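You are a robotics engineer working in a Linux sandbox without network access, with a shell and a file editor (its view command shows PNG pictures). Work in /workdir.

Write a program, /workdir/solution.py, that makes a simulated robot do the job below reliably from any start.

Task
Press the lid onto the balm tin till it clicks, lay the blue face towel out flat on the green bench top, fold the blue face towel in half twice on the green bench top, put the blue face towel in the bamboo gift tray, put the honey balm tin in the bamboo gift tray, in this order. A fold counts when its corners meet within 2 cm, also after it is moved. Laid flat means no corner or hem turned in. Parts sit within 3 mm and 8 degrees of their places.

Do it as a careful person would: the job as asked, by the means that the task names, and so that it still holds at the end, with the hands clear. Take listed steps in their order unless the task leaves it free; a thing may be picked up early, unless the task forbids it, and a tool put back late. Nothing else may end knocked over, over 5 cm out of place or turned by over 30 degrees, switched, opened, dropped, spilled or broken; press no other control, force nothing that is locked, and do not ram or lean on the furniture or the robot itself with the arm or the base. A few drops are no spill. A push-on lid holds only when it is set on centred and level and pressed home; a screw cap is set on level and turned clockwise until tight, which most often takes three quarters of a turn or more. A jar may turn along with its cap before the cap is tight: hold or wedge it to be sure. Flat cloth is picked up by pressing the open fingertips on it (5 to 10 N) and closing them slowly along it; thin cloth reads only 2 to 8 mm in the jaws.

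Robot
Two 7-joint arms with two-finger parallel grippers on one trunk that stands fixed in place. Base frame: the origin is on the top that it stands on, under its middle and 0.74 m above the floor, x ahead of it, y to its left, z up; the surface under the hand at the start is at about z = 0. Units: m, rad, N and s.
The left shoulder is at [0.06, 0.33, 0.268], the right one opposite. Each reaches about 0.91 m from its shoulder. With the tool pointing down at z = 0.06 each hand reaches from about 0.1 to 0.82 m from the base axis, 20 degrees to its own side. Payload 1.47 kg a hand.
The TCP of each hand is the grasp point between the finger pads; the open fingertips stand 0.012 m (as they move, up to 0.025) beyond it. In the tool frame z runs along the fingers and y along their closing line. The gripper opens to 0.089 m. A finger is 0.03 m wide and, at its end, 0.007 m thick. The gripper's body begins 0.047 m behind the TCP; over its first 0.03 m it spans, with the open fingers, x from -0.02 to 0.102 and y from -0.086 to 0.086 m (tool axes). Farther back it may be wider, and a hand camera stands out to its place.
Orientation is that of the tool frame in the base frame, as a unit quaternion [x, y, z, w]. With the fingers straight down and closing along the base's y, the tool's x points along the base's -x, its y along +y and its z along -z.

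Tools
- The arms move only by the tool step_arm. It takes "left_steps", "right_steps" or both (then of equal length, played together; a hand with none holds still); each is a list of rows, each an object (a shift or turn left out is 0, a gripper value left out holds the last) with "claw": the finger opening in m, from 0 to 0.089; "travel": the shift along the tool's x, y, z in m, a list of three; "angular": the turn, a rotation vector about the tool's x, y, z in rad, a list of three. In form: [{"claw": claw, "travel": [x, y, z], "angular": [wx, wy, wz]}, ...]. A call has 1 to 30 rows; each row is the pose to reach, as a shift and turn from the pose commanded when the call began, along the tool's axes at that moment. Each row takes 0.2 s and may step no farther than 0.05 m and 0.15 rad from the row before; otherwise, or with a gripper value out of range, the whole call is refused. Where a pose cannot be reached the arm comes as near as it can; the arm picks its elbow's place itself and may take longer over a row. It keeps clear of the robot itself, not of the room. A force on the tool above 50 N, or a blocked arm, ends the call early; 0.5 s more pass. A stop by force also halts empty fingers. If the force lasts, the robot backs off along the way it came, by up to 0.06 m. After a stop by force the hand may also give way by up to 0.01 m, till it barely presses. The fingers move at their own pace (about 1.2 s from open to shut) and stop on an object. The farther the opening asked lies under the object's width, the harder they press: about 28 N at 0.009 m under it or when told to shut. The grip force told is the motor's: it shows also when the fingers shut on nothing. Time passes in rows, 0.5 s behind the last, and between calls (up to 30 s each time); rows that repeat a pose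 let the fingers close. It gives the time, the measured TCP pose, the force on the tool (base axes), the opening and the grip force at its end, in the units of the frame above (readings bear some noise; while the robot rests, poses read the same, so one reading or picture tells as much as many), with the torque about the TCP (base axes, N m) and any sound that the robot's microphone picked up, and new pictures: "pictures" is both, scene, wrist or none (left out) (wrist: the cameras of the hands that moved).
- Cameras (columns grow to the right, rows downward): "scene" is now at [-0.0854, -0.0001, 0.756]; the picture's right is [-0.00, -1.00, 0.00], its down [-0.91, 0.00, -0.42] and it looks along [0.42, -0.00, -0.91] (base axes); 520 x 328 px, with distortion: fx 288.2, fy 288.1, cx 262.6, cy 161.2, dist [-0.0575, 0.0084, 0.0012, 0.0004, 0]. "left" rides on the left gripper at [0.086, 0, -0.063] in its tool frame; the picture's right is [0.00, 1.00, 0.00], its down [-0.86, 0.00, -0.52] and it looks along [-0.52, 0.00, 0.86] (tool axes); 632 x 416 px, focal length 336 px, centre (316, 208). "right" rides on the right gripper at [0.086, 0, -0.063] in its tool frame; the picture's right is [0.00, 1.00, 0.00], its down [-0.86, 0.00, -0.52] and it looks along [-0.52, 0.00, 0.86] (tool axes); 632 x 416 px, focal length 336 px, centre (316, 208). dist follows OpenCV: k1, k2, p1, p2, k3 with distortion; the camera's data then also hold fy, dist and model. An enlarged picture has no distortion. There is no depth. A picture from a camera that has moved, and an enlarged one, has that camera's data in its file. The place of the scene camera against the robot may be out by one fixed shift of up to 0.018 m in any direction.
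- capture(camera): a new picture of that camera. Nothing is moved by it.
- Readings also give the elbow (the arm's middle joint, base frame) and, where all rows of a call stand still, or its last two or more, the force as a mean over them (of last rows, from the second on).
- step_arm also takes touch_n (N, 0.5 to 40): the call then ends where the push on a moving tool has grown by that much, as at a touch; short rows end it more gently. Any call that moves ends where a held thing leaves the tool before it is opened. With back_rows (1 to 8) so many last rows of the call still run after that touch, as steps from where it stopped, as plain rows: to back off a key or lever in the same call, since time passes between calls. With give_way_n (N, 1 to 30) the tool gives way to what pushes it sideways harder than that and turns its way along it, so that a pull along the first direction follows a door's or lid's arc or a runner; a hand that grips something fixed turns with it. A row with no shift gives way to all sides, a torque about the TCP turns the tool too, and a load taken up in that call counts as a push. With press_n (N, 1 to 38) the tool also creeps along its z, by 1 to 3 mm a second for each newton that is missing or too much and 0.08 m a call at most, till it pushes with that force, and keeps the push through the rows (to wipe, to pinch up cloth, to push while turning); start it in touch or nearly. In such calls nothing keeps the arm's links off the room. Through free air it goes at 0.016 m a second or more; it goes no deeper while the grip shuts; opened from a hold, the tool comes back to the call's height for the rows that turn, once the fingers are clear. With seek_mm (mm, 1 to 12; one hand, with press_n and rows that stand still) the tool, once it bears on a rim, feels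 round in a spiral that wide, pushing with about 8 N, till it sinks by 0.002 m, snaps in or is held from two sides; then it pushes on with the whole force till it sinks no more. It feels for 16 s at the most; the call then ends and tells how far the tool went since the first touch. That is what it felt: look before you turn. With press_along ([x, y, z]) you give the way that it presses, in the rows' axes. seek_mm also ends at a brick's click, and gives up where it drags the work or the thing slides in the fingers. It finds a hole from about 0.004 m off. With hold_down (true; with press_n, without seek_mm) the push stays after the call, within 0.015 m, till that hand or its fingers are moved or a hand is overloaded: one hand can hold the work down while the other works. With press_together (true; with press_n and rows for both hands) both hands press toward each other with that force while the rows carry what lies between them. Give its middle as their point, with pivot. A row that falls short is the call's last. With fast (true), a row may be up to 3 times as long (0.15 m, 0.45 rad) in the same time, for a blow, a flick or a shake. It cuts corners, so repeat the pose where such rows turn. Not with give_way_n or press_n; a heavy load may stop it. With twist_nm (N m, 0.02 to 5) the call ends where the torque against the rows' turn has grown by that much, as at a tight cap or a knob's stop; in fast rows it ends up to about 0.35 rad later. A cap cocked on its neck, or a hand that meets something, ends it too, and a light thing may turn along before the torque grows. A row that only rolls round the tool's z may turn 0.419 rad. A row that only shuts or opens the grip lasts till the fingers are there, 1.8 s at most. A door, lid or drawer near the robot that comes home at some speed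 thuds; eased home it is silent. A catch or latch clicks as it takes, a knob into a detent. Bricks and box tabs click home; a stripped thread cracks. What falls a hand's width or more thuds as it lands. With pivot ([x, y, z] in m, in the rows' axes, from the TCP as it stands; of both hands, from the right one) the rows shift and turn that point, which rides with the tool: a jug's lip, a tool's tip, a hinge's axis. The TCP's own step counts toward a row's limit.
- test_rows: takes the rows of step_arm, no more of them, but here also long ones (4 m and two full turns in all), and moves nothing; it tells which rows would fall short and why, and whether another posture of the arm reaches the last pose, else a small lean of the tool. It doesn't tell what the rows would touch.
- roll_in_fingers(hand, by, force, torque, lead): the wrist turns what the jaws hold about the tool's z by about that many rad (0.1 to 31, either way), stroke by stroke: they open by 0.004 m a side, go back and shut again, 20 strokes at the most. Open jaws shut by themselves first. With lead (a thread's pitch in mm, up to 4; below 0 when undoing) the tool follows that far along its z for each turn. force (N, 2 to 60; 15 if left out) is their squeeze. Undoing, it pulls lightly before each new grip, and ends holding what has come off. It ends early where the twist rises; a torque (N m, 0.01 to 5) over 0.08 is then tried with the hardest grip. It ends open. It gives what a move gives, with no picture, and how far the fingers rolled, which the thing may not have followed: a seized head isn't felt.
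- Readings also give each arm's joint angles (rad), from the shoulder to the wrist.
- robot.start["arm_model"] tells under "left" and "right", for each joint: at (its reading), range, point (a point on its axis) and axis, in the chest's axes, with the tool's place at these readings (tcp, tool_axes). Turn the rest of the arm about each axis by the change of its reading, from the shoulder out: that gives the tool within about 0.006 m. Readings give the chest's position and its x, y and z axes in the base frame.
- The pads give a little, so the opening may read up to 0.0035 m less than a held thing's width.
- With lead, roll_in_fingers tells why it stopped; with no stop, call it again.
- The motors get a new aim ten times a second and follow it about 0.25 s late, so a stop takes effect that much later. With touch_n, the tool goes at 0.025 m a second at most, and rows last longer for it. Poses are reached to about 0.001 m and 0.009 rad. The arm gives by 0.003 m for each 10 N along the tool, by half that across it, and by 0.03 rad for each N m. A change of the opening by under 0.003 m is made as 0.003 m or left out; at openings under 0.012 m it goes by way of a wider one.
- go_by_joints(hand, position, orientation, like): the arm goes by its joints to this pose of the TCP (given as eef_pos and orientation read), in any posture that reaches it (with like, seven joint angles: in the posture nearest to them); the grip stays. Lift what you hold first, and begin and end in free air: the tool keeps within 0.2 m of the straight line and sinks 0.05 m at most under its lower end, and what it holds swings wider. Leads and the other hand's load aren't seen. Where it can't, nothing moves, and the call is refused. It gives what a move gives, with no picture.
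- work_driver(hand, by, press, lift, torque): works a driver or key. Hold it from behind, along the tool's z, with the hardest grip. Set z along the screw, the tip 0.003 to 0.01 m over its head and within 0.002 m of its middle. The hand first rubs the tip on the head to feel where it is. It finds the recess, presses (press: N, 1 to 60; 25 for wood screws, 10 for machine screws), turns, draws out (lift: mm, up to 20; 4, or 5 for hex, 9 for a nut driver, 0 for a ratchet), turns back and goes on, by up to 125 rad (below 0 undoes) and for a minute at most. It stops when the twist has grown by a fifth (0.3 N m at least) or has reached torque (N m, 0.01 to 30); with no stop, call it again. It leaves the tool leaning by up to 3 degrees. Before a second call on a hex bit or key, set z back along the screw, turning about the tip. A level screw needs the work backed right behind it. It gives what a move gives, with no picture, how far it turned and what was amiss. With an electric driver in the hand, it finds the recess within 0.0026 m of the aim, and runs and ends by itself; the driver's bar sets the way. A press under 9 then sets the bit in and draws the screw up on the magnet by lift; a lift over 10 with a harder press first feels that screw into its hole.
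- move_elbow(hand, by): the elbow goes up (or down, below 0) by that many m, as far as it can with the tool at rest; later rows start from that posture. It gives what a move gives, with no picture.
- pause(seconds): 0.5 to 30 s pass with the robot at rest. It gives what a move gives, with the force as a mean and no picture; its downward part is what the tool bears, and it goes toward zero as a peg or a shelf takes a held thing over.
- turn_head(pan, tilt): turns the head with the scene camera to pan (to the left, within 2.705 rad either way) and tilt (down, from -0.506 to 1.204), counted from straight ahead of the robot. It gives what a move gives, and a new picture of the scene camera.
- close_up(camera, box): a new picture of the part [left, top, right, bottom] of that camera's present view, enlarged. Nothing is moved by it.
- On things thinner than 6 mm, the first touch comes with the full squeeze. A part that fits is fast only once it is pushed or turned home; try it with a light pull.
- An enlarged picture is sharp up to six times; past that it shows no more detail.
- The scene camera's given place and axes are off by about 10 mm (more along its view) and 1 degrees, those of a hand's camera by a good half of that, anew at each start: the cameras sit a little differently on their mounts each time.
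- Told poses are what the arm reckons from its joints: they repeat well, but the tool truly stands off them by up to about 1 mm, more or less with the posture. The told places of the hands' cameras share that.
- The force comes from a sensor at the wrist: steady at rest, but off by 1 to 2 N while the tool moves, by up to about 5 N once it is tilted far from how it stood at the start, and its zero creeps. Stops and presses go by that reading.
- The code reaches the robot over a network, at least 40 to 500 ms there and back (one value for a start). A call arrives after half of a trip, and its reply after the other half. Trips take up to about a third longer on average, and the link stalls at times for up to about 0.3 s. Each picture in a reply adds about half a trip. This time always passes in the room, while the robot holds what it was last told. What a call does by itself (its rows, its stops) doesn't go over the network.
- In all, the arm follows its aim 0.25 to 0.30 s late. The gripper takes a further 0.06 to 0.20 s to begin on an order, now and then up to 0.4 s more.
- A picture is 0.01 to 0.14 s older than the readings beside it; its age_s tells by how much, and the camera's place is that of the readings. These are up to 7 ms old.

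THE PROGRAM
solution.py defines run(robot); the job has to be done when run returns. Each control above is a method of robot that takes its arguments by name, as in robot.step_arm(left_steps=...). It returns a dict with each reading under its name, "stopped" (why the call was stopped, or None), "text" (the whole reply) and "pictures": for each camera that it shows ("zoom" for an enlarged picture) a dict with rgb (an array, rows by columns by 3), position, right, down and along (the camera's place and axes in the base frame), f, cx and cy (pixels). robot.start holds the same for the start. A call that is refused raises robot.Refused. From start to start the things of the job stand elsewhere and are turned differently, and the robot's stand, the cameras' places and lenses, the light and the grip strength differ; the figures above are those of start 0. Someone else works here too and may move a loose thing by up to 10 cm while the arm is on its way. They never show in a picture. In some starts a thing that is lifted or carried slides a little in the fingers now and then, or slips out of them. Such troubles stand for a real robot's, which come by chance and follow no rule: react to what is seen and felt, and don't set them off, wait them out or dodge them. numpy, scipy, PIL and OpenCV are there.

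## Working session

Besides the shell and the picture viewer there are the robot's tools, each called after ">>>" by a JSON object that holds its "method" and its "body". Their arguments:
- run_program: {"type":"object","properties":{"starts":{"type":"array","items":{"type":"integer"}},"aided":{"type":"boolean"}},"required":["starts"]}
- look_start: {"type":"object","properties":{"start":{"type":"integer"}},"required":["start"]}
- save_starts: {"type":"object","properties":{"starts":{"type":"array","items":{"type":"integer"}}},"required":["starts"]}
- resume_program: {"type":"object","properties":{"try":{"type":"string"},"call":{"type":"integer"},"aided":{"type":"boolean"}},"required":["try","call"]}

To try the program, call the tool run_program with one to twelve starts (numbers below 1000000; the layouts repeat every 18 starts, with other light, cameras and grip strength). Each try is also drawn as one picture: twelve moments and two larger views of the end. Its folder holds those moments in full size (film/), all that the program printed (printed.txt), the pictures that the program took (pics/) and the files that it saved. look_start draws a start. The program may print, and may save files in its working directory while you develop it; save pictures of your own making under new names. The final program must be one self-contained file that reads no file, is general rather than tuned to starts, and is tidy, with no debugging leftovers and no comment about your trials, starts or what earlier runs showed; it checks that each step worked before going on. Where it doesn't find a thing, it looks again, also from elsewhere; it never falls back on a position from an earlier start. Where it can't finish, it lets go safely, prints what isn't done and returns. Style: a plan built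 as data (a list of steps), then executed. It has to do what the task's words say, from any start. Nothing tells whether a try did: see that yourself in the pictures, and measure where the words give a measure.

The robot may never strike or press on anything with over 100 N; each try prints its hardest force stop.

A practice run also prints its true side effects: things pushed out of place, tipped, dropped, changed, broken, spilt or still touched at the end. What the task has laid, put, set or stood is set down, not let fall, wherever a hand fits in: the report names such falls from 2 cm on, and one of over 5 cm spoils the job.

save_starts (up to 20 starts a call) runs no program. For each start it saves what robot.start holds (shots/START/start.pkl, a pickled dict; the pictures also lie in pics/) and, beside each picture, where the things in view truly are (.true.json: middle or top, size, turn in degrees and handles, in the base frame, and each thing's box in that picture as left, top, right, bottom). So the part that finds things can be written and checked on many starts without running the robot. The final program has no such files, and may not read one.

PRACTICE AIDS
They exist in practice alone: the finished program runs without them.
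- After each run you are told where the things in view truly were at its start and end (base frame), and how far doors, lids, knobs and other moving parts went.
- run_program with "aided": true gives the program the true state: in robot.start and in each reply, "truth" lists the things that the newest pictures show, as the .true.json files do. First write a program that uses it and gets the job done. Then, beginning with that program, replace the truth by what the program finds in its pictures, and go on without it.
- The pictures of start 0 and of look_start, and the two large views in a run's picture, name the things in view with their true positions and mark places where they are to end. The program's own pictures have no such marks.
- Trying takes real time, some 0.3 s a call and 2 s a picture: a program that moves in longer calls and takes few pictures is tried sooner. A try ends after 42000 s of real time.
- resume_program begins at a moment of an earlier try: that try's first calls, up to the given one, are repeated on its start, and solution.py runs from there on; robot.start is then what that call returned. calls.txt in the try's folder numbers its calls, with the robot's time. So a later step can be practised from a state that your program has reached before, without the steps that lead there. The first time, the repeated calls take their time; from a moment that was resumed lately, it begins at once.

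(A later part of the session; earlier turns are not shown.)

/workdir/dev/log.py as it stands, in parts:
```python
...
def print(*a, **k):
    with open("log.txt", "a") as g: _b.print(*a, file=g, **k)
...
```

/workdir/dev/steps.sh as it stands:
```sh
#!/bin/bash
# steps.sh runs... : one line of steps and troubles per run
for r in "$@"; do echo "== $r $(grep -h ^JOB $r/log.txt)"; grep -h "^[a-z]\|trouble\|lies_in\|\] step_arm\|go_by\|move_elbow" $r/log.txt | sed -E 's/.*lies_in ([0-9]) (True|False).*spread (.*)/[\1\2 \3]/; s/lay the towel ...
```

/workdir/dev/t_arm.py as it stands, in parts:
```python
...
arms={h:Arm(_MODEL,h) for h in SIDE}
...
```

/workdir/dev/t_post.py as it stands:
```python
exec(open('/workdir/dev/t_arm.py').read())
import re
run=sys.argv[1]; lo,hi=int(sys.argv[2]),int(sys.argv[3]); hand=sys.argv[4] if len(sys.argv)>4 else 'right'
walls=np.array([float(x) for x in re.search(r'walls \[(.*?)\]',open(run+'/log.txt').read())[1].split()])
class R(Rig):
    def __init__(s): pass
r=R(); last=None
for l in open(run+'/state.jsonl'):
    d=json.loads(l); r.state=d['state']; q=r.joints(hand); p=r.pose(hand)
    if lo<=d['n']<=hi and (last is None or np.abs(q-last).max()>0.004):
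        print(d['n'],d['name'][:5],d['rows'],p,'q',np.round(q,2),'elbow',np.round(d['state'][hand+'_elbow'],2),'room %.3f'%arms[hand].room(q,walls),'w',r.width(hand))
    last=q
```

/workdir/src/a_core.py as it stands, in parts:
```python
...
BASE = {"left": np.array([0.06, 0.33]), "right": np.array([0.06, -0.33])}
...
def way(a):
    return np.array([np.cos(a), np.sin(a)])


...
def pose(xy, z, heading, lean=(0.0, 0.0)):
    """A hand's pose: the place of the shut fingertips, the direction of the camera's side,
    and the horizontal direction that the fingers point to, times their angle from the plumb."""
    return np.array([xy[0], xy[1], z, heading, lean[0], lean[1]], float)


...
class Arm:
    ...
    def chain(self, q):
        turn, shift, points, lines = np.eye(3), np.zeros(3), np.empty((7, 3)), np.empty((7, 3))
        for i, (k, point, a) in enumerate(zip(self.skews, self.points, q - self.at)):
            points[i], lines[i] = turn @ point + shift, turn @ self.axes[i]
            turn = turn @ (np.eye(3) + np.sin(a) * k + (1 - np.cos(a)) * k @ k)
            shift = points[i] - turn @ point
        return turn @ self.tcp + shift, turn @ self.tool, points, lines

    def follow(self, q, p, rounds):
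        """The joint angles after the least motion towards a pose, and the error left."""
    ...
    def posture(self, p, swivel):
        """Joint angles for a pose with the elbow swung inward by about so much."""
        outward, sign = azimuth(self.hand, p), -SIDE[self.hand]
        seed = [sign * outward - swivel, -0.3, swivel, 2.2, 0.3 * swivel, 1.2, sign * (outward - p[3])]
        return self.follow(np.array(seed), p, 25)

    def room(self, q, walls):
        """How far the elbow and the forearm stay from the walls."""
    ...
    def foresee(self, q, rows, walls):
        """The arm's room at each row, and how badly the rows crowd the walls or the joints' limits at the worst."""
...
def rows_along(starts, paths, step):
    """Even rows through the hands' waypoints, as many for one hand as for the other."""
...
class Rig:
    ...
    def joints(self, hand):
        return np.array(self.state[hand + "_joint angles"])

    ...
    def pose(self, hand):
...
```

```bash
cd /workdir && for f in dev/log.py dev/hooks.py dev/t_arm.py dev/data.py dev/tile.py; do echo "#### $f"; cat $f; done; dev/steps.sh runs/041*; python3 dev/folds.py runs/041*
```

```text
#### dev/log.py


# ================= development only =================
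import time as _time, pickle as _pickle, json as _json
np.set_printoptions(precision=3, suppress=True, linewidth=200)
_MODEL = {'arm_model': {'left': {'at': [1.34617, -0.38781, -1.11195, 2.07921, -0.36442, 1.26065, -2.75937], 'range': [[-3.05433, 3.05433], [-2.02458, 2.05949], [-3.05433, 3.05433], [-0.05236, 3.15905], [-3.05433, 3.05433], [-1.65806, 3.10669], [-3.05433, 3.05433]], 'point': [[0.06, 0.33, 0.0], [0.06, 0.33, 0.0], [0.0353, 0.438, 0.2713], [0.086, 0.4275, 0.2801], [0.4196, 0.3236, 0.2448], [0.4196, 0.3236, 0.2448], [0.4902, 0.2954, 0.1479]], 'axis': [[0.0, 0.0, -1.0], [0.9749, 0.2228, 0.0], [0.0842, -0.3686, -0.9258], [0.2469, 0.9078, -0.339], [-0.8843, 0.3542, 0.3043], [0.372, 0.9282, 0.0006], [-0.0012, -0.0002, 1.0]], 'slides': [False, False, False, False, False, False, False], 'tcp': [0.4904, 0.2954, -0.0019], 'tool_axes': [[-1.0, -0.001, -0.0012], [-0.001, 1.0, 0.0002], [0.0012, 0.0002, -1.0]]}, 'right': {'at': [0.90809, -0.39985, -0.27943, 2.18306, -0.1103, 1.34495, -2.46702], 'range': [[-3.05433, 3.05433], [-2.02458, 2.05949], [-3.05433, 3.05433], [-0.05236, 3.15905], [-3.05433, 3.05433], [-1.65806, 3.10669], [-3.05433, 3.05433]], 'point': [[0.06, -0.33, 0.0], [0.06, -0.33, 0.0], [-0.0102, -0.4199, 0.2699], [0.0298, -0.3922, 0.2896], [0.3094, -0.1797, 0.2882], [0.3094, -0.1797, 0.2882], [0.3688, -0.1321, 0.1913]], 'axis': [[0.0, 0.0, 1.0], [-0.7884, 0.6152, 0.0], [-0.2395, -0.3069, 0.9211], [-0.6014, 0.7917, 0.1074], [0.7614, 0.6087, -0.2231], [-0.6244, 0.7811, 0.0002], [0.0005, 0.0006, -1.0]], 'slides': [False, False, False, False, False, False, False], 'tcp': [0.3689, -0.1321, 0.0415], 'tool_axes': [[-1.0, 0.0002, -0.0005], [0.0002, 1.0, 0.0006], [0.0005, 0.0006, -1.0]]}}, 'chest position': [-0.0001, -0.0, 0.2678]}
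import builtins as _b
def print(*a, **k):
    with open("log.txt", "a") as g: _b.print(*a, file=g, **k)
class Logged:
    def __init__(self, robot):
        self._r, self.Refused, self.n, self.t0, self.quiet = robot, robot.Refused, 0, _time.time(), False
        self.start = dict(robot.start)
        if "arm_model" not in self.start: self.start["arm_model"] = _MODEL["arm_model"]
        self.truths, self.alarms = {}, []
        self._note(self.start)
        self.last = self.start
        self._keep("start", {}, self.start)
    def _note(self, out):
        for t in out.get("truth", []): self.truths[t["name"]] = t
    def _keep(self, name, kw, out):
        with open("state.jsonl", "a") as g: g.write(_json.dumps({"n": self.n, "name": name, "opts": {k: v for k, v in kw.items() if not k.endswith("_steps")}, "rows": max([len(v) for k, v in kw.items() if k.endswith("_steps")] + [0]), "stopped": out.get("stopped"), "state": {k: v for k, v in out.items() if k.startswith(("left_", "right_", "clock"))}}) + "\n")
    def __getattr__(self, name):
        def f(**kw):
            out = getattr(self._r, name)(**kw)
            self.n += 1; self._note(out)
            if "left_eef_pos" in out: self.last = out; self._keep(name, kw, out)
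            notes = [l[:200] for l in out["text"].split("\n") if not l.startswith(("left_","right_","chest","head","clock","stopped in","picture","hardest press","stops so far")) and "joints allow" not in l and "times; it has" not in l and l != "taken"]
            st = out.get("stopped") or ""
            if notes or (st and "as much as was asked" not in st) or name == "go_by_joints": print(f"   [{self.n}] {name}", st[:130], notes)
            if (st and "as much as was asked" not in st) or any("leant" in n for n in notes): self.alarms.append((self.n, st[:90], notes[:1]))
            if out.get("pictures") and out.get("truth"):
                with open("truth.jsonl", "a") as g: g.write(_json.dumps({"n": self.n, "cams": {k: np.asarray(p["position"]).tolist() for k, p in out["pictures"].items()}, "state": {k: v for k, v in self.last.items() if k.startswith(("left_","right_","clock"))}, "truth": out["truth"]}) + "\n")
            return out
        return f
    def show(self, tag, rig, *hands, things=()):
        o = self.last
        s = f"[{self.n}] t={o['clock']} real={_time.time()-self.t0:.0f} {tag}"
        for h in hands: s += f" | {h[0]} {np.round(rig.pose(h),4)} F{o[h+'_wrist_force']} w={o[h+'_width']} g={o[h+'_gripper_force']}"
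        for n in things:
            t = self.truths.get(n)
            if t and n == "blue face towel": s += f"\n      own {t['own_corners']} open {t['lies_open']} top {t['top_z']}"
            elif t: s += f"\n      {n} {t['centre']} tilt {t.get('tilt')}"
        print(s)
#### dev/hooks.py


# ================= development hooks =================
TIN, LID, TW = "honey balm tin", "balm tin lid", "blue face towel"
L = None
def next_job():
    import fcntl
    with open("/workdir/dev/queue.txt", "r+") as f:
        lines = f.read().strip().split("\n"); f.seek(0); f.truncate(); f.write("\n".join(lines[1:]) + "\n")
    print("JOB", lines[0]); return eval(lines[0] or "{}")
def offsets(tag=""):
    if TW not in L.truths: return
    t = L.truths[TW]; o = np.array(t["own_corners"]); d = o[:, None] - o[None]
    print("   OWN", tag, t["own_corners"], "open", t["lies_open"], "top", t["top_z"], "max h %.0f 3d %.0f" % (1000 * np.linalg.norm(d[..., :2], axis=-1).max(), 1000 * np.linalg.norm(d, axis=-1).max()))
def hook(cls, name, before=None, after=None):
    old = getattr(cls, name)
    def new(self, *a, **k):
        if before: before(self, *a, **k)
        out = old(self, *a, **k)
        if after: after(self, out, *a, **k)
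        return out
    setattr(cls, name, new)
def snap(tag, w, hands):
    L.capture(camera="scene"); L.show(tag, w.rig, *hands); offsets(tag)
def _sides(w):
    q, m = w.cloth.quad(); return f"quad {q.ravel()} sides {np.linalg.norm(np.roll(q, -1, 0) - q, axis=1)} stray {m:.4f} spread {w.cloth.spread:.3f}"
hook(Towel, "pinch", before=lambda w, g, *a: print("   grips", {h: (np.round(v[0], 3).tolist(), v[1]) for h, v in g.items()}), after=lambda w, o, g, *a: snap("pinched", w, g))
hook(Towel, "release", before=lambda w, *h, **k: snap("releasing", w, h))
hook(Towel, "sight", after=lambda w, o, h, c, *a: (print("   sight", h, c.place, "->", o.place, np.round(np.degrees([angle(e) for e in o.edges]))), L.show("", w.rig, h), offsets("sight")))
hook(Towel, "lies_in", after=lambda w, o, n, *a: (L.show(f"lies_in {n} {o} " + _sides(w), w.rig), offsets(f"lies{n}")))
hook(Towel, "packed", after=lambda w, o: (L.show(f"packed {o}", w.rig), offsets("packed")))
hook(Cloth, "edge_along", after=lambda c, o, a, b: print("   hem", a, b, "%.3f edge %.3f" % (gap(a, b), o)))
hook(Tin, "sight", after=lambda t, o, k, *a: L.show(f"sight {k} {o['place']} {o['slope']}", t.rig, things=[LID if k == "lid" else TIN]) if L.truths else print("   sight", k, o["place"], o["slope"]))
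hook(Bench, "survey", after=lambda b, o: print("   walls", b.rig.walls, "tray", b.tray.middle, b.tray.size, np.degrees(angle(b.tray.length)) - 90, "zone", b.zone()))
def wire(robot):
    global L
    L = Logged(robot); rig = Rig(L); plan = make_plan(rig)
    return rig, plan, plan[0].do.__self__, plan[1].do.__self__, plan[5].do.__self__
def finish(undone):
    L.capture(camera="scene"); offsets("end"); print("UNDONE", [s.name for s in undone], "real %.0f" % (_time.time() - L.t0))
    o = np.array(L.truths[TW]["own_corners"]) if TW in L.truths else np.zeros((4, 3)); d = o[:, None] - o[None]
    _b.print("undone", len(undone), "spread %.0f/%.0f" % (1000 * np.linalg.norm(d[..., :2], axis=-1).max(), 1000 * np.linalg.norm(d, axis=-1).max()), "alarms", L.alarms[:3], "real %.0f" % (_time.time() - L.t0))
#### dev/t_arm.py
import json,numpy as np,sys
sys.path.insert(0,'/workdir/dev')
from data import *
ns=load_src()
exec(open('/workdir/dev/log.py').read().split('import builtins')[0],ns)
globals().update({k:v for k,v in ns.items() if not k.startswith('__')})
arms={h:Arm(_MODEL,h) for h in SIDE}
np.set_printoptions(precision=3,suppress=True,linewidth=200)
#### dev/data.py
import json,glob,os,sys,numpy as np,cv2
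def load_src(*names):
    ns={}
    exec("".join(open(f).read() for f in sorted(glob.glob('/workdir/src/*.py'))),ns); return ns
def pic(f):
    d=json.load(open(f[:-4]+'.json')); d={k:(np.array(v) if isinstance(v,list) else v) for k,v in d.items()}
    d['rgb']=np.ascontiguousarray(cv2.imread(f)[...,::-1]); return d
def run_pics(run):
    """yields (file, hand, picture, truth dict, state)"""
    T=[json.loads(l) for l in open(run+'/truth.jsonl')] if os.path.exists(run+'/truth.jsonl') else []
    i=0; known={}
    for f in sorted(glob.glob(run+'/pics/*.png'),key=lambda f:int(os.path.basename(f).split('_')[0])):
        h=f[:-4].split('_')[-1]
        if not os.path.exists(f[:-4]+'.json'): continue
        p=pic(f); st=None
        for j in range(i,len(T)):
            if h in T[j]['cams'] and np.abs(np.array(T[j]['cams'][h])-p['position']).max()<1e-6:
                for k in range(i,j+1):
                    for t in T[k]['truth']: known[t['name']]=t
                st=T[j]; i=j+(len(T[j]['cams'])==1); break
        yield f,h,p,dict(known),st
def views(run, ns):
    """yields (file, hand, picture, view, truth, state), calibrated as the program would be in the end"""
    P=[x for x in run_pics(run) if x[1] in ('left','right')]
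    tips={h:[] for h in ('left','right')}
    for f,h,p,T,st in P:
        if st is None or st['state'].get(h+'_width',0.089)>0.088:
            s=ns['find_fingertips'](p)
            if s is not None: tips[h].append(s)
    tints={}
    for f,h,p,T,st in P:
        if os.path.basename(f).startswith('000') or not tips[h]: continue
        v=ns['View'](p,ns['mount_error'](np.median(tips[h],axis=0)),tints.get(h)); v.first=h not in tints; tints[h]=v.tint; v.tips=np.array(tips[h])
        yield f,h,p,v,T,st
#### dev/tile.py
#!/usr/bin/env python3
"""tile.py out cols files..."""
import sys, cv2, numpy as np, os
out, cols = sys.argv[1], int(sys.argv[2])
W = int(os.environ.get("W", 632)); H = int(W * 416 / 632)
ims = []
for f in sys.argv[3:]:
    im = cv2.imread(f)
    s = min(W / im.shape[1], H / im.shape[0])
    im = cv2.resize(im, None, fx=s, fy=s, interpolation=cv2.INTER_AREA if s < 1 else cv2.INTER_CUBIC)
    c = np.zeros((H, W, 3), np.uint8); c[:im.shape[0], :im.shape[1]] = im[:H, :W]
    parts = f.split("/")
    cv2.putText(c, (parts[1][:16] + " " if len(parts) > 2 else "") + os.path.basename(f)[:-4], (4, 14), 0, 0.45, (0, 0, 255), 1)
    ims.append(c)
while len(ims) % cols: ims.append(np.zeros((H, W, 3), np.uint8))
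cv2.imwrite(out, np.vstack([np.hstack(ims[i:i + cols]) for i in range(0, len(ims), cols)]))
== runs/041_start54 JOB dict(ROLL={1:-0.09,2:-0.15},BITE={4:(0.053,0.35)})
 gbj L gbj [1False 0.420] L [1True 1.005] F1 [2True 0.507] F2 [4True 0.250] P 
== runs/041_start55 JOB dict(INSET={2:0.045},BITE={4:(0.075,0.25)})
 gbj L [1False 0.437] L [1False 1.013] L [1True 1.012] F1 [2True 0.512] F2 [4True 0.250] P gbj 
== runs/041_start56 JOB {}
 gbj L [1False 0.584] L [1True 1.010] F1 [2True 0.513] F2 !the towel's corner is not where it showed [4False 0.272] [2False 0.280] [1False 0.284] L gbj [1False 0.569] L gbj [1True 1.009] 
== runs/041_start57 JOB dict(ROLL={1:-0.09,2:-0.15},BITE={4:(0.053,0.35)})
 gbj L gbj gbj [1False 0.349] L gbj gbj gbj [1False 0.292] L gbj gbj gbj [1False 0.382] L gbj gbj gbj [1False 0.630] L gbj gbj gbj [1True 1.003] F1 gbj gbj [2True 0.504] F2 [4True 0.250] P 
== runs/041_start58 JOB dict(ROLL={1:-0.09,2:-0.15},BITE={4:(0.053,0.35)})
 gbj L gbj gbj gbj gbj gbj [1False 0.428] L gbj gbj [1False 0.976] L [1True 1.010] F1 gbj gbj gbj [2True 0.514] F2 [4True 0.256] P 
== runs/041_start60 JOB dict(INSET={2:0.045},BITE={4:(0.075,0.25)})
 gbj gbj L gbj [1False 0.430] L [1False 0.989] L [1True 1.005] F1 !the towel's corner is not where it showed [2False 0.555] [1False 0.564] L [1False 0.604] L !the towel's corner is not where it showed [1False 0.603] L !the left hand doesn't hold the towel [1False 0.599] 
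== runs/041_start61 JOB {}
 gbj L [1False 0.436] L [1False 0.942] L [1False 0.925] L gbj [1False 0.970] L gbj [1True 1.018] F1 !the towel's corner is not where it showed [2False 0.557] [1False 0.568] L !the right hand doesn't hold the towel [1False 0.560] 
== runs/041_start62 JOB dict(INSET={2:0.045},BITE={4:(0.075,0.25)})
 gbj L gbj [1False 0.301] L [1False 0.254] L gbj [1False 0.575] L [1False 0.949] L [1True 1.013] F1 gbj [2True 0.514] F2 [4True 0.254] P gbj 
== runs/041_start63 JOB {}
 gbj L gbj gbj [1False 0.495] L [1False 0.962] L [1True 1.006] F1 gbj [2True 0.510] F2 !the towel's corner is not where it showed [4False 0.270] [2False 0.277] [1False 0.280] L !the right hand doesn't hold the towel [1False 0.278] L gbj [1False 0.577] L gbj [1True 0.996] 
== runs/041_start66 JOB dict(ROLL={2:0.7},INSET={2:0.07})
 gbj L gbj gbj gbj gbj gbj [1False 0.418] L gbj gbj [1True 0.996] F1 gbj !the towel's corner is not where it showed [2False 0.549] [1False 0.555] L gbj gbj gbj gbj gbj [1False 0.555] L gbj gbj [1False 0.847] L gbj gbj gbj [1True 1.006] 
== runs/041_start68 JOB {}
 gbj L gbj gbj [1False 0.422] L [1False 1.003] L gbj gbj gbj [1True 1.010] F1 gbj    [84] step_arm  ["right hand out of reach, approached as far as the arm can: row 2 (row 2: the arm would meet the robot's body; short by 0.006 m and !a hand fell short [2False 0.998] [1True 1.011] 
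== runs/041_start70 JOB dict(ROLL={2:0.7},INSET={2:0.07})
 gbj L gbj gbj gbj gbj gbj [1False 0.434] L gbj gbj gbj [1True 0.989] F1 gbj !the towel's corner is not where it showed gbj [2False 0.549] [1False 0.558] L gbj gbj gbj gbj [1False 0.584] L gbj gbj [1False 0.756] L gbj [1True 1.008] 
== runs/041_start54
  fold1 True [('0.0039', '20.3'), ('0.0047', '21.0')] A-B (  7   4 z12) D-C (  8   6 z15) B [582.  27.] C [ 596. -389.] [('0.145 0.418 0.146 0.422', '0.0054')]
  lies4  True [('0.0068', '11.2')] A (  7   4 z 9) D (  3   6 z17) C (-64 -100 z24) Bz 4 max 126 [('0.146 0.211 0.146 0.204', '0.0038')]
  packed True [('0.0088', '21.1')] A (  0  29 z 8) D ( -5  30 z14) C (-60 -81 z29) Bz 8 max 125 
  end    True [('0.0088', '21.1')] A (  0  29 z 8) D ( -5  30 z14) C (-60 -81 z29) Bz 8 max 125 
== runs/041_start55
  fold1 True [('0.0047', '27.7'), ('0.0053', '27.8')] A-B (  5   6 z16) D-C (  8   7 z10) B [571.  83.] C [ 580. -335.] [('0.148 0.42  0.147 0.419', '0.0040')]
  lies4  True [('0.0075', '13.7')] A (  6   5 z11) D (  1  10 z18) C ( -7   0 z24) Bz 3 max 14 [('0.149 0.211 0.145 0.201', '0.0047')]
  packed True [('0.016', '25.8')] A (  5  13 z 9) D (  2  15 z15) C ( -5   9 z28) Bz 8 max 15 
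  end    True [('0.016', '25.8')] A (  5  13 z 9) D (  2  15 z15) C ( -5   9 z28) Bz 8 max 15 
== runs/041_start56
  fold1 True [('0.0042', '12.1'), ('0.0053', '12.4')] A-B (  6   1 z10) D-C (  8   2 z17) B [582.  84.] C [ 574. -333.] [('0.147 0.419 0.149 0.419', '0.0038')]
  lies4  False [('0.011', '19.7')] A (  6   2 z 9) D (  0 -36 z16) C ( -4 -46 z23) Bz 4 max 49 [('0.147 0.223 0.147 0.225', '0.0050')]
== runs/041_start57
  fold1 True [('0.004', '28.2'), ('0.004', '28.0')] A-B (  2   3 z15) D-C ( 15   7 z16) B [582. 102.] C [ 573. -313.] [('0.141 0.42  0.148 0.421', '0.0057')]
  lies4  True [('0.0064', '20.6')] A (  3   4 z13) D (  6   5 z20) C ( -7  -3 z22) Bz 3 max 15 [('0.148 0.209 0.144 0.205', '0.0042')]
  packed True [('0.0176', '26.7')] A (  0  23 z13) D (  3  25 z20) C ( -7  16 z24) Bz 8 max 25 
  end    True [('0.0176', '26.7')] A (  0  23 z13) D (  3  25 z20) C ( -7  16 z24) Bz 8 max 25 
== runs/041_start58
  fold1 True [('0.0065', '4.5'), ('0.0065', '5.3')] A-B (  4   5 z18) D-C ( 10   6 z14) B [577. 100.] C [ 580. -318.] [('0.146 0.419 0.149 0.422', '0.0037')]
  lies4  True [('0.0117', '28.2')] A (  6   5 z10) D ( -3  12 z14) C (-12   1 z23) Bz 3 max 18 [('0.154 0.216 0.142 0.203', '0.0091')]
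  packed True [('0.0091', '28.3')] A (  4   4 z14) D ( -3  19 z17) C (-11  11 z26) Bz 8 max 19 
  end    True [('0.0091', '28.3')] A (  4   4 z14) D ( -3  19 z17) C (-11  11 z26) Bz 8 max 19 
== runs/041_start60
  fold1 False [('0.0056', '14.1'), ('0.0048', '19.9')] A-B (-37   3 z 9) D-C (-35   4 z16) B [ 562. -146.] C [ 570. -561.] [('0.162 0.412 0.161 0.418', '0.0067')]
== runs/041_start61
  fold1 False [('0.0044', '27.9'), ('0.0044', '27.9')] A-B (-43  -1 z19) D-C (-34   4 z17) B [576.  63.] C [ 580. -355.] [('0.163 0.413 0.161 0.418', '0.0075')]
== runs/041_start62
  fold1 True [('0.0047', '17.9'), ('0.0044', '27.5')] A-B (  1   6 z21) D-C (  6   8 z17) B [483. -87.] C [ 502. -505.] [('0.148 0.422 0.147 0.419', '0.0033')]
  lies4  True [('0.0073', '19.6')] A (  4   7 z10) D ( -5  12 z12) C (-12   2 z21) Bz 3 max 17 [('0.152 0.213 0.144 0.201', '0.0067')]
  packed True [('0.0156', '25.8')] A (  1  14 z 8) D ( -5  14 z14) C (-13  10 z27) Bz 8 max 16 
  end    True [('0.0156', '25.8')] A (  1  14 z 8) D ( -5  14 z14) C (-13  10 z27) Bz 8 max 16 
== runs/041_start63
  fold1 True [('0.0047', '27.7'), ('0.0056', '17.6')] A-B (  5   2 z17) D-C (  8   6 z16) B [571.  43.] C [ 577. -376.] [('0.148 0.416 0.145 0.422', '0.0050')]
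  lies4  False [('0.0105', '26.8')] A (  5   3 z15) D (  2 -26 z19) C ( -3 -42 z23) Bz 3 max 46 [('0.147 0.224 0.147 0.222', '0.0038')]
== runs/041_start66
  fold1 False [('0.0032', '27.8'), ('0.0049', '17.1')] A-B (-34   4 z13) D-C (-31   6 z14) B [539. 130.] C [ 552. -285.] [('0.161 0.415 0.16  0.416', '0.0089')]
== runs/041_start68
  fold1 False [('0.006', '16.4'), ('0.0077', '16.3')] A-B (-297   0 z 3) D-C (-297  -5 z 3) B [557. 113.] C [ 563. -300.] [('0.293 0.409 0.293 0.413', '0.0057')]
== runs/041_start70
  fold1 False [('0.0049', '6.1'), ('0.0052', '13.0')] A-B (-38   1 z 9) D-C (-30   7 z17) B [574. 104.] C [ 596. -312.] [('0.161 0.415 0.161 0.413', '0.0106')]
```

```bash
cd /workdir && grep -n "walls\|go_by" runs/041_start66/log.txt | cut -c1-140 | head -40; python3 dev/t_post.py runs/041_start66 0 75 | cut -c1-200
```

```text
3:   [1] go_by_joints  []
4:   walls [ 0.642 -0.49 ] tray [0.426 0.398] [0.215 0.338] -7.453460693359375 zone [0.542 0.133]
6:   [10] go_by_joints  []
13:   [19] go_by_joints  []
20:   [31] go_by_joints  []
21:   [35] go_by_joints  []
24:   [41] go_by_joints  []
30:   [44] go_by_joints  []
38:   [48] go_by_joints  []
55:   [72] go_by_joints  []
65:   [88] go_by_joints  []
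72:   [97] go_by_joints  []
79:   [110] go_by_joints  []
80:   [112] go_by_joints  []
83:   [118] go_by_joints  []
97:   [131] go_by_joints  []
98:   [133] go_by_joints  []
115:   [150] go_by_joints  []
116:   [153] go_by_joints  []
119:   [159] go_by_joints  []
0 start 0 [0.391 0.028 0.339 3.142 0.    0.   ] q [ 0.71  0.04  0.12  1.61 -0.    1.5  -2.31] elbow [ 0.1  -0.28  0.56] room 0.099 w 0.0887
1 go_by 0 [ 0.391  0.028  0.339  3.142 -0.002 -0.002] q [-0.18  0.09  1.06  1.6  -0.08  1.5  -2.26] elbow [ 0.12 -0.29  0.56] room 0.092 w 0.0887
2 step_ 15 [ 0.33  -0.25   0.31   2.403  0.002  0.006] q [-0.39 -0.78  0.43  2.31  0.3   1.56 -2.47] elbow [-0.09 -0.24  0.51] room 0.114 w 0.0887
4 step_ 20 [ 0.36  -0.3    0.299  0.092  0.     0.   ] q [-1.1  -0.97  0.72  2.26  0.58  1.69 -0.65] elbow [-0.01 -0.12  0.47] room 0.155 w 0.0887
8 step_ 9 [ 0.323 -0.152  0.368 -0.     0.35  -0.002] q [-0.82 -1.36  0.6   2.23  0.78  1.76 -0.24] elbow [-0.11 -0.11  0.37] room 0.277 w 0.0887
10 go_by 0 [ 0.323 -0.152  0.367 -0.002  0.35  -0.004] q [ 0.02 -0.91  0.44  2.31  0.22  1.36  0.35] elbow [-0.14 -0.31  0.49] room 0.052 w 0.0887
11 step_ 15 [ 0.264 -0.302  0.086 -0.126 -0.024  0.004] q [-0.03 -0.86  0.2   3.06  0.19  0.97  0.12] elbow [-0.13 -0.31  0.5 ] room 0.043 w 0.08
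13 step_ 5 [ 0.261 -0.301  0.021 -0.118 -0.026  0.004] q [-0.   -0.57  0.23  3.14  0.24  0.59  0.11] elbow [-0.06 -0.32  0.54] room 0.040 w 0.08
14 step_ 8 [ 0.261 -0.302 -0.006 -0.11  -0.022  0.003] q [-0.   -0.39  0.24  3.16  0.25  0.4   0.09] elbow [-0.   -0.32  0.56] room 0.040 w 0.0716
15 step_ 4 [ 0.263 -0.301 -0.    -0.108 -0.02   0.003] q [-0.   -0.42  0.24  3.15  0.25  0.43  0.09] elbow [-0.01 -0.32  0.56] room 0.040 w 0.0409
16 step_ 1 [ 0.262 -0.301  0.001 -0.114 -0.022  0.001] q [-0.   -0.44  0.24  3.15  0.25  0.45  0.1 ] elbow [-0.02 -0.32  0.55] room 0.040 w 0.0067
18 step_ 4 [ 0.265 -0.277  0.152 -0.012 -0.016  0.014] q [ 0.03 -0.96  0.19  2.9   0.18  1.21  0.09] elbow [-0.15 -0.33  0.48] room 0.030 w 0.0067
19 go_by 0 [ 0.266 -0.277  0.152 -0.008 -0.016  0.012] q [-0.21 -1.02  0.41  2.89  0.38  1.27 -0.1 ] elbow [-0.15 -0.26  0.46] room 0.097 w 0.0067
20 step_ 17 [0.343 0.111 0.49  1.567 0.134 0.212] q [ 0.22  0.16  0.92  1.15 -0.15  1.65 -0.48] elbow [ 0.13 -0.27  0.55] room 0.132 w 0.0067
21 step_ 15 [ 0.343 -0.257  0.245  1.571  0.006  0.003] q [-0.08 -0.68  0.26  2.49  0.17  1.31 -1.49] elbow [-0.08 -0.31  0.53] room 0.051 w 0.0067
24 step_ 21 [ 0.342 -0.257  0.245  1.569  0.     0.   ] q [-0.08 -0.68  0.26  2.49  0.17  1.32 -1.48] elbow [-0.08 -0.31  0.53] room 0.051 w 0.0067
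31 go_by 0 [ 0.342 -0.257  0.245  1.568  0.003 -0.003] q [-0.58 -0.84  0.61  2.47  0.44  1.42 -1.77] elbow [-0.08 -0.2   0.5 ] room 0.162 w 0.0067
32 step_ 12 [ 0.228 -0.18   0.264  1.574 -0.003  0.006] q [-0.34 -1.21  0.58  2.52  0.55  1.74 -1.58] elbow [-0.17 -0.22  0.41] room 0.150 w 0.0067
33 step_ 30 [ 0.228 -0.299  0.264  1.571  0.     0.   ] q [-0.4  -1.21  0.29  2.63  0.28  1.7  -1.82] elbow [-0.17 -0.22  0.42] room 0.131 w 0.0067
34 step_ 2 [ 0.228 -0.307  0.264  1.571  0.     0.   ] q [-0.4  -1.2   0.27  2.64  0.26  1.69 -1.84] elbow [-0.17 -0.22  0.42] room 0.124 w 0.0067
35 go_by 0 [ 0.228 -0.307  0.264  1.571  0.     0.   ] q [ 0.06 -1.14  0.04  2.65  0.04  1.63 -1.49] elbow [-0.18 -0.34  0.44] room 0.013 w 0.0067
36 step_ 15 [ 0.498 -0.305  0.014  1.571  0.     0.   ] q [ 0.04  0.24  0.02  2.36 -0.01  0.54 -1.51] elbow [ 0.18 -0.32  0.54] room 0.030 w 0.0067
38 step_ 1 [ 0.497 -0.305  0.014  1.571  0.     0.   ] q [ 0.04  0.24  0.02  2.37 -0.01  0.54 -1.51] elbow [ 0.18 -0.32  0.54] room 0.031 w 0.0197
39 step_ 3 [ 0.497 -0.305  0.084  1.571  0.     0.   ] q [ 0.03  0.07  0.03  2.33 -0.    0.74 -1.51] elbow [ 0.13 -0.33  0.56] room 0.029 w 0.0197
41 go_by 0 [ 0.497 -0.305  0.084  1.568  0.001 -0.001] q [-1.75 -0.33  1.79  2.31  0.45  0.81 -1.84] elbow [ 0.13 -0.24  0.54] room 0.125 w 0.0197
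42 step_ 15 [ 0.391 -0.073  0.369  0.004  0.348  0.003] q [-0.86 -1.14  0.84  2.01  0.84  1.6  -0.04] elbow [-0.07 -0.11  0.42] room 0.269 w 0.0887
44 go_by 0 [ 0.391 -0.073  0.369  0.002  0.352  0.006] q [-0.24 -0.65  0.73  2.07  0.28  1.25  0.4 ] elbow [-0.07 -0.26  0.52] room 0.107 w 0.0887
45 step_ 21 [ 0.515 -0.304  0.086  2.064 -0.002 -0.003] q [-0.12  0.13  0.18  2.26 -0.04  0.76 -1.98] elbow [ 0.15 -0.33  0.55] room 0.024 w 0.0644
48 go_by 0 [ 0.515 -0.304  0.086  2.062 -0.003 -0.001] q [-1.88 -0.37  1.9   2.24  0.47  0.84 -2.35] elbow [ 0.15 -0.23  0.53] room 0.129 w 0.0647
49 step_ 5 [ 0.511 -0.306  0.025  2.062 -0.001 -0.002] q [-2.06 -0.49  2.11  2.27  0.66  0.72 -2.48] elbow [ 0.18 -0.21  0.51] room 0.138 w 0.0647
50 step_ 8 [ 0.512 -0.305 -0.003  2.071 -0.001 -0.002] q [-2.13 -0.55  2.21  2.26  0.74  0.67 -2.54] elbow [ 0.19 -0.2   0.5 ] room 0.134 w 0.0647
51 step_ 4 [ 0.515 -0.305  0.001  2.071  0.003  0.001] q [-2.13 -0.55  2.2   2.26  0.74  0.68 -2.54] elbow [ 0.19 -0.2   0.5 ] room 0.132 w 0.0328
52 step_ 1 [ 0.513 -0.305  0.001  2.067  0.001  0.002] q [-2.12 -0.55  2.19  2.26  0.74  0.68 -2.54] elbow [ 0.19 -0.2   0.5 ] room 0.134 w 0.0043
54 step_ 18 [ 0.191 -0.238  0.321  1.578  0.001 -0.001] q [-0.68 -1.38  0.4   2.41  0.44  2.05 -1.96] elbow [-0.14 -0.14  0.37] room 0.203 w 0.0043
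55 step_ 8 [ 0.192 -0.255  0.323  1.571  0.003 -0.003] q [-0.68 -1.36  0.37  2.42  0.4   2.03 -1.98] elbow [-0.14 -0.14  0.38] room 0.189 w 0.0043
56 step_ 19 [ 0.521 -0.254  0.016  1.565 -0.003  0.006] q [-1.79 -0.86  1.88  2.17  1.06  0.99 -2.12] elbow [ 0.16 -0.11  0.45] room 0.120 w 0.0043
59 step_ 3 [ 0.521 -0.254  0.087  1.568 -0.001  0.004] q [-1.68 -0.78  1.69  2.15  0.91  1.1  -2.04] elbow [ 0.14 -0.13  0.47] room 0.125 w 0.0203
61 step_ 15 [ 0.364 -0.071  0.368  0.004  0.35  -0.001] q [-0.86 -1.25  0.79  2.04  0.88  1.7  -0.07] elbow [-0.09 -0.1   0.4 ] room 0.283 w 0.0887
63 step_ 21 [ 0.278 -0.267  0.085  1.598  0.086 -0.003] q [-0.2  -1.    0.66  3.06  0.65  0.97 -1.74] elbow [-0.15 -0.25  0.46] room 0.114 w 0.0383
66 step_ 5 [ 0.286 -0.268  0.029  1.613  0.087  0.013] q [-0.01 -0.58  0.48  3.13  0.49  0.51 -1.63] elbow [-0.06 -0.3   0.54] room 0.059 w 0.0383
67 step_ 8 [ 0.288 -0.267  0.002  1.613  0.087  0.013] q [-0.01 -0.37  0.49  3.13  0.51  0.3  -1.65] elbow [-0.   -0.3   0.56] room 0.060 w 0.0383
68 step_ 4 [ 0.29  -0.267  0.003  1.613  0.097  0.012] q [-0.01 -0.37  0.49  3.13  0.51  0.28 -1.64] elbow [-0.   -0.3   0.56] room 0.060 w 0.0191
69 step_ 1 [ 0.291 -0.266  0.003  1.616  0.099  0.011] q [-0.01 -0.37  0.49  3.13  0.51  0.28 -1.64] elbow [-0.   -0.3   0.56] room 0.060 w 0.0049
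71 step_ 10 [ 0.434 -0.261  0.064  1.618 -0.128  0.008] q [-0.3   0.04  0.46  2.42  0.02  0.81 -1.46] elbow [ 0.12 -0.33  0.56] room 0.032 w 0.0049
72 go_by 0 [ 0.434 -0.262  0.064  1.618 -0.128  0.008] q [-1.55 -0.27  1.71  2.41  0.39  0.86 -1.75] elbow [ 0.11 -0.24  0.55] room 0.114 w 0.0049
73 step_ 5 [ 0.494 -0.256  0.04   1.619 -0.146  0.004] q [-1.98 -0.52  2.09  2.16  0.59  0.96 -1.89] elbow [ 0.17 -0.19  0.51] room 0.123 w 0.0049
```

```bash
cd /workdir && cat > dev/t_fore.py <<'EOF'
exec(open('/workdir/dev/t_arm.py').read())
import re
run=sys.argv[1]; hand='right'
walls=np.array([float(x) for x in re.search(r'walls \[(.*?)\]',open(run+'/log.txt').read())[1].split()])
class R(Rig):
    def __init__(s): pass
r=R()
S=[json.loads(l) for l in open(run+'/state.jsonl')]
arm=arms[hand]
for n in map(int,sys.argv[2:]):
    i=[k for k,d in enumerate(S) if d['n']==n][0]
    r.state=S[i-1]['state']; q0=r.joints(hand); here=r.pose(hand)
    r.state=S[i]['state']; q1=r.joints(hand)
    r.state=S[i+1]['state']; goal=r.pose(hand); qe=r.joints(hand)
    rows=rows_along({hand:here},{hand:[goal]},0.03)[hand]
    print(n,'from',q0,'to',q1,'real end',qe)
    for q in (q0,q1):
        print('  strain %.2f'%arm.foresee(q,rows,walls)[1])
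        for p in rows:
            q,e=arm.follow(q,p,4); print('     ',np.round(q,2),'%.4f room %.3f'%(e,arm.room(q,walls)))
EOF
python3 dev/t_fore.py runs/041_start66 35 10 | cut -c1-200
```

```text
35 from [-0.4   -1.203  0.272  2.639  0.255  1.689 -1.84 ] to [ 0.061 -1.14   0.042  2.651  0.037  1.63  -1.491] real end [ 0.035  0.241  0.021  2.363 -0.01   0.538 -1.506]
  strain 10.74
      [-0.41 -1.14  0.31  2.67  0.29  1.59 -1.84] 0.0000 room 0.124
      [-0.42 -1.07  0.36  2.7   0.31  1.49 -1.84] 0.0000 room 0.124
      [-0.43 -0.98  0.41  2.71  0.34  1.38 -1.83] 0.0000 room 0.124
      [-0.45 -0.88  0.46  2.72  0.36  1.27 -1.83] 0.0000 room 0.124
      [-0.48 -0.77  0.51  2.71  0.38  1.16 -1.83] 0.0000 room 0.124
      [-0.51 -0.65  0.56  2.7   0.38  1.05 -1.81] 0.0000 room 0.123
      [-0.55 -0.53  0.62  2.68  0.37  0.95 -1.79] 0.0000 room 0.113
      [-0.6  -0.4   0.68  2.64  0.33  0.85 -1.76] 0.0000 room 0.098
      [-0.66 -0.27  0.74  2.6   0.26  0.75 -1.7 ] 0.0001 room 0.079
      [-0.73 -0.12  0.8   2.56  0.14  0.67 -1.61] 0.0002 room 0.053
      [-0.77  0.04  0.83  2.5  -0.05  0.61 -1.47] 0.0000 room 0.020
      [-0.76  0.2   0.8   2.43 -0.26  0.59 -1.32] 0.0000 room -0.011
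      [-0.7   0.33  0.73  2.35 -0.41  0.58 -1.22] 0.0001 room -0.031
  strain 2.22
      [ 0.06 -1.07  0.04  2.69  0.04  1.52 -1.5 ] 0.0000 room 0.014
      [ 0.05 -0.99  0.04  2.71  0.03  1.42 -1.5 ] 0.0000 room 0.016
      [ 0.05 -0.89  0.04  2.73  0.03  1.31 -1.5 ] 0.0000 room 0.018
      [ 0.05 -0.79  0.04  2.73  0.03  1.2  -1.51] 0.0000 room 0.020
      [ 0.04 -0.68  0.04  2.73  0.03  1.09 -1.51] 0.0000 room 0.022
      [ 0.04 -0.56  0.04  2.71  0.03  0.99 -1.51] 0.0000 room 0.023
      [ 0.03 -0.44  0.04  2.69  0.02  0.89 -1.51] 0.0000 room 0.025
      [ 0.03 -0.32  0.04  2.65  0.02  0.81 -1.51] 0.0000 room 0.026
      [ 0.02 -0.2   0.04  2.61  0.01  0.73 -1.51] 0.0000 room 0.027
      [ 0.02 -0.08  0.04  2.56  0.01  0.67 -1.51] 0.0000 room 0.028
      [ 0.02  0.03  0.04  2.5  -0.    0.61 -1.51] 0.0000 room 0.029
      [ 0.02  0.14  0.04  2.44 -0.01  0.57 -1.5 ] 0.0000 room 0.029
      [ 0.02  0.24  0.04  2.36 -0.02  0.54 -1.5 ] 0.0000 room 0.029
10 from [-0.819 -1.358  0.597  2.234  0.785  1.765 -0.244] to [ 0.016 -0.906  0.436  2.307  0.222  1.358  0.347] real end [-0.03  -0.857  0.204  3.056  0.194  0.967  0.115]
  strain 0.00
      [-0.81 -1.38  0.61  2.31  0.78  1.76 -0.27] 0.0000 room 0.268
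      [-0.79 -1.41  0.62  2.38  0.78  1.75 -0.29] 0.0000 room 0.258
      [-0.78 -1.43  0.63  2.46  0.78  1.74 -0.3 ] 0.0000 room 0.248
      [-0.77 -1.45  0.65  2.53  0.79  1.73 -0.32] 0.0000 room 0.237
      [-0.77 -1.46  0.68  2.59  0.79  1.71 -0.35] 0.0000 room 0.227
      [-0.76 -1.47  0.7   2.66  0.8   1.69 -0.37] 0.0000 room 0.217
      [-0.76 -1.48  0.74  2.72  0.81  1.67 -0.39] 0.0000 room 0.207
      [-0.75 -1.48  0.77  2.78  0.83  1.65 -0.41] 0.0000 room 0.197
      [-0.76 -1.47  0.82  2.84  0.86  1.62 -0.44] 0.0000 room 0.188
      [-0.76 -1.45  0.87  2.89  0.89  1.58 -0.46] 0.0000 room 0.178
      [-0.78 -1.41  0.94  2.93  0.93  1.53 -0.5 ] 0.0000 room 0.169
      [-0.81 -1.36  1.02  2.97  0.98  1.48 -0.53] 0.0000 room 0.160
  strain 0.45
      [ 0.03 -0.93  0.42  2.38  0.23  1.34  0.33] 0.0000 room 0.048
      [ 0.04 -0.96  0.4   2.46  0.24  1.33  0.32] 0.0000 room 0.045
      [ 0.04 -0.98  0.38  2.53  0.24  1.31  0.3 ] 0.0000 room 0.042
      [ 0.05 -1.    0.36  2.6   0.25  1.29  0.28] 0.0000 room 0.039
      [ 0.05 -1.01  0.34  2.67  0.25  1.28  0.27] 0.0000 room 0.037
      [ 0.05 -1.02  0.33  2.73  0.25  1.25  0.25] 0.0000 room 0.036
      [ 0.04 -1.03  0.31  2.8   0.25  1.23  0.23] 0.0000 room 0.036
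      [ 0.03 -1.02  0.29  2.86  0.25  1.19  0.21] 0.0000 room 0.037
      [ 0.02 -1.    0.28  2.92  0.24  1.15  0.18] 0.0000 room 0.038
      [ 0.   -0.98  0.26  2.97  0.24  1.1   0.15] 0.0000 room 0.041
      [-0.02 -0.93  0.25  3.02  0.23  1.04  0.13] 0.0000 room 0.045
      [-0.05 -0.86  0.23  3.05  0.22  0.97  0.1 ] 0.0000 room 0.049
```

```bash
cd /workdir && cat > dev/t_dev.py <<'EOF'
exec(open('/workdir/dev/t_arm.py').read())
import glob
for run in sys.argv[1:]:
    S=[json.loads(l) for l in open(run+'/state.jsonl')]
    out=[]
    for a,b in zip(S,S[1:]):
        if b['name']!='go_by_joints': continue
        h=b['opts']['hand']; arm=arms[h]
        q0,q1=[np.array(s['state'][h+'_joint angles']) for s in (a,b)]
        p0=arm.chain(q0)[0]
        dev=np.array([arm.chain(q0+(q1-q0)*t)[0]-p0 for t in np.linspace(0,1,11)])
        out.append('%d%s w%.0f dq%.1f dev%.0f dz%.0f t%.1f'%(b['n'],h[0],1000*a['state'][h+'_width'],np.abs(q1-q0).max(),1000*np.linalg.norm(dev,axis=1).max(),1000*dev[:,2].min(),b['state']['clock']-a['state']['clock']))
    print(run,' | '.join(out))
EOF
python3 dev/t_dev.py runs/041_start{54,57,58,66,68} | cut -c1-1200
cat > dev/t_q4.py <<'EOF'
exec(open('/workdir/dev/t_arm.py').read())
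arm=arms['right']
for z in (-0.01,0.02,0.06,0.1,0.15):
  for sw in (0,0.6,1.2):
    row=[]
    for r in np.arange(0.16,0.26,0.01):
        p=pose(BASE['right']+r*way(0.2),z,1.57); q,e=arm.posture(p,sw); row.append(q[3] if e<0.002 else np.nan)
    print(z,sw,np.round(row,2))
EOF
python3 dev/t_q4.py
```

```text
runs/041_start54 1r w89 dq1.4 dev35 dz-1 t2.5 | 12r w80 dq0.1 dev0 dz-0 t1.5
runs/041_start57 1r w89 dq0.6 dev6 dz-6 t1.7 | 10r w89 dq0.9 dev27 dz0 t2.4 | 19r w7 dq0.7 dev12 dz-11 t1.8 | 30r w88 dq0.8 dev25 dz-1 t2.4 | 39r w7 dq0.7 dev9 dz-8 t1.9 | 44r w7 dq0.1 dev1 dz-0 t1.2 | 51r w89 dq0.9 dev27 dz-1 t2.4 | 60r w7 dq0.7 dev8 dz-7 t1.8 | 65r w7 dq0.1 dev1 dz-0 t1.3 | 72r w89 dq0.9 dev27 dz-1 t2.5 | 82r w7 dq0.7 dev9 dz-8 t2.0 | 95r w7 dq0.5 dev5 dz0 t1.6 | 103l w88 dq0.2 dev1 dz-1 t1.8 | 104r w89 dq0.7 dev30 dz0 t2.1 | 108r w38 dq1.7 dev56 dz-0 t3.5 | 126r w38 dq0.1 dev0 dz0 t1.8 | 133r w4 dq0.5 dev5 dz-0 t1.5
runs/041_start58 1r w89 dq0.3 dev2 dz-2 t1.3 | 10r w89 dq1.0 dev33 dz0 t2.4 | 19r w7 dq0.5 dev6 dz0 t1.6 | 34r w7 dq0.5 dev4 dz-1 t1.4 | 36r w7 dq0.9 dev16 dz-0 t2.1 | 42r w20 dq1.9 dev131 dz-1 t3.1 | 45r w89 dq0.8 dev37 dz-0 t2.3 | 49r w65 dq2.0 dev159 dz-0 t3.6 | 81r w89 dq0.4 dev8 dz-0 t1.7 | 85r w38 dq0.6 dev9 dz0 t2.0 | 92r w6 dq0.4 dev4 dz0 t1.3
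runs/041_start66 1r w89 dq0.9 dev6 dz-5 t2.0 | 10r w89 dq0.8 dev25 dz-0 t2.2 | 19r w7 dq0.2 dev1 dz-0 t1.3 | 31r w7 dq0.5 dev7 dz0 t1.6 | 35r w7 dq0.5 dev4 dz0 t1.5 | 41r w20 dq1.8 dev71 dz-0 t2.8 | 44r w89 dq0.6 dev23 dz0 t1.9 | 48r w64 dq1.8 dev89 dz0 t3.1 | 72r w5 dq1.3 dev37 dz-0 t2.4 | 88r w89 dq1.1 dev63 dz-2 t2.5 | 97r w6 dq0.8 dev15 dz-14 t1.8 | 110r w6 dq0.1 dev0 dz-0 t1.1 | 112r w6 dq1.1 dev18 dz-0 t2.0 | 118r w20 dq0.1 dev1 dz-1 t1.1 | 131r w4 dq0.1 dev1 dz-1 t1.1 | 133r w4 dq1.3 dev44 dz-0 t2.5 | 150r w4 dq0.4 dev4 dz0 t1.4 | 153r w4 dq0.2 dev1 dz-0 t1.2 | 159r w20 dq1.6 dev103 dz-1 t2.7
runs/041_start68 1r w89 dq0.7 dev4 dz-0 t1.7 | 10r w89 dq1.2 dev45 dz-0 t2.6 | 21r w8 dq0.7 dev10 dz-9 t1.7 | 59r w89 dq0.0 dev1 dz0 t1.3 | 63r w38 dq0.5 dev5 dz-1 t1.8 | 71r w7 dq0.3 dev2 dz0 t1.3 | 79r w89 dq0.2 dev1 dz-0 t1.4
-0.01 0 [3.34 3.3  3.26 3.23 3.19 3.16 3.12 3.09 3.06 3.02]
-0.01 0.6 [3.31 3.27 3.24 3.2  3.17 3.14 3.1  3.07 3.04 3.01]
-0.01 1.2 [3.27 3.23 3.19 3.16 3.13 3.09 3.06 3.03 3.01 2.98]
0.02 0 [3.33 3.29 3.25 3.22 3.19 3.15 3.12 3.08 3.05 3.02]
0.02 0.6 [3.31 3.27 3.23 3.2  3.16 3.13 3.1  3.07 3.03 3.  ]
0.02 1.2 [3.28 3.24 3.2  3.16 3.13 3.1  3.06 3.03 3.   2.97]
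0.06 0 [3.26 3.23 3.2  3.17 3.14 3.11 3.08 3.05 3.02 2.99]
0.06 0.6 [3.24 3.21 3.18 3.15 3.12 3.09 3.06 3.03 3.   2.97]
0.06 1.2 [3.22 3.19 3.16 3.13 3.09 3.06 3.03 3.   2.97 2.94]
0.1 0 [3.16 3.14 3.12 3.09 3.07 3.04 3.01 2.98 2.96 2.93]
0.1 0.6 [3.15 3.12 3.1  3.08 3.05 3.02 3.   2.97 2.94 2.91]
0.1 1.2 [3.13 3.1  3.08 3.05 3.03 3.   2.97 2.94 2.92 2.89]
0.15 0 [3.02 3.   2.98 2.97 2.94 2.92 2.9  2.88 2.85 2.83]
0.15 0.6 [3.01 2.99 2.97 2.95 2.93 2.91 2.89 2.86 2.84 2.81]
0.15 1.2 [2.99 2.97 2.95 2.93 2.91 2.89 2.87 2.84 2.82 2.79]
```

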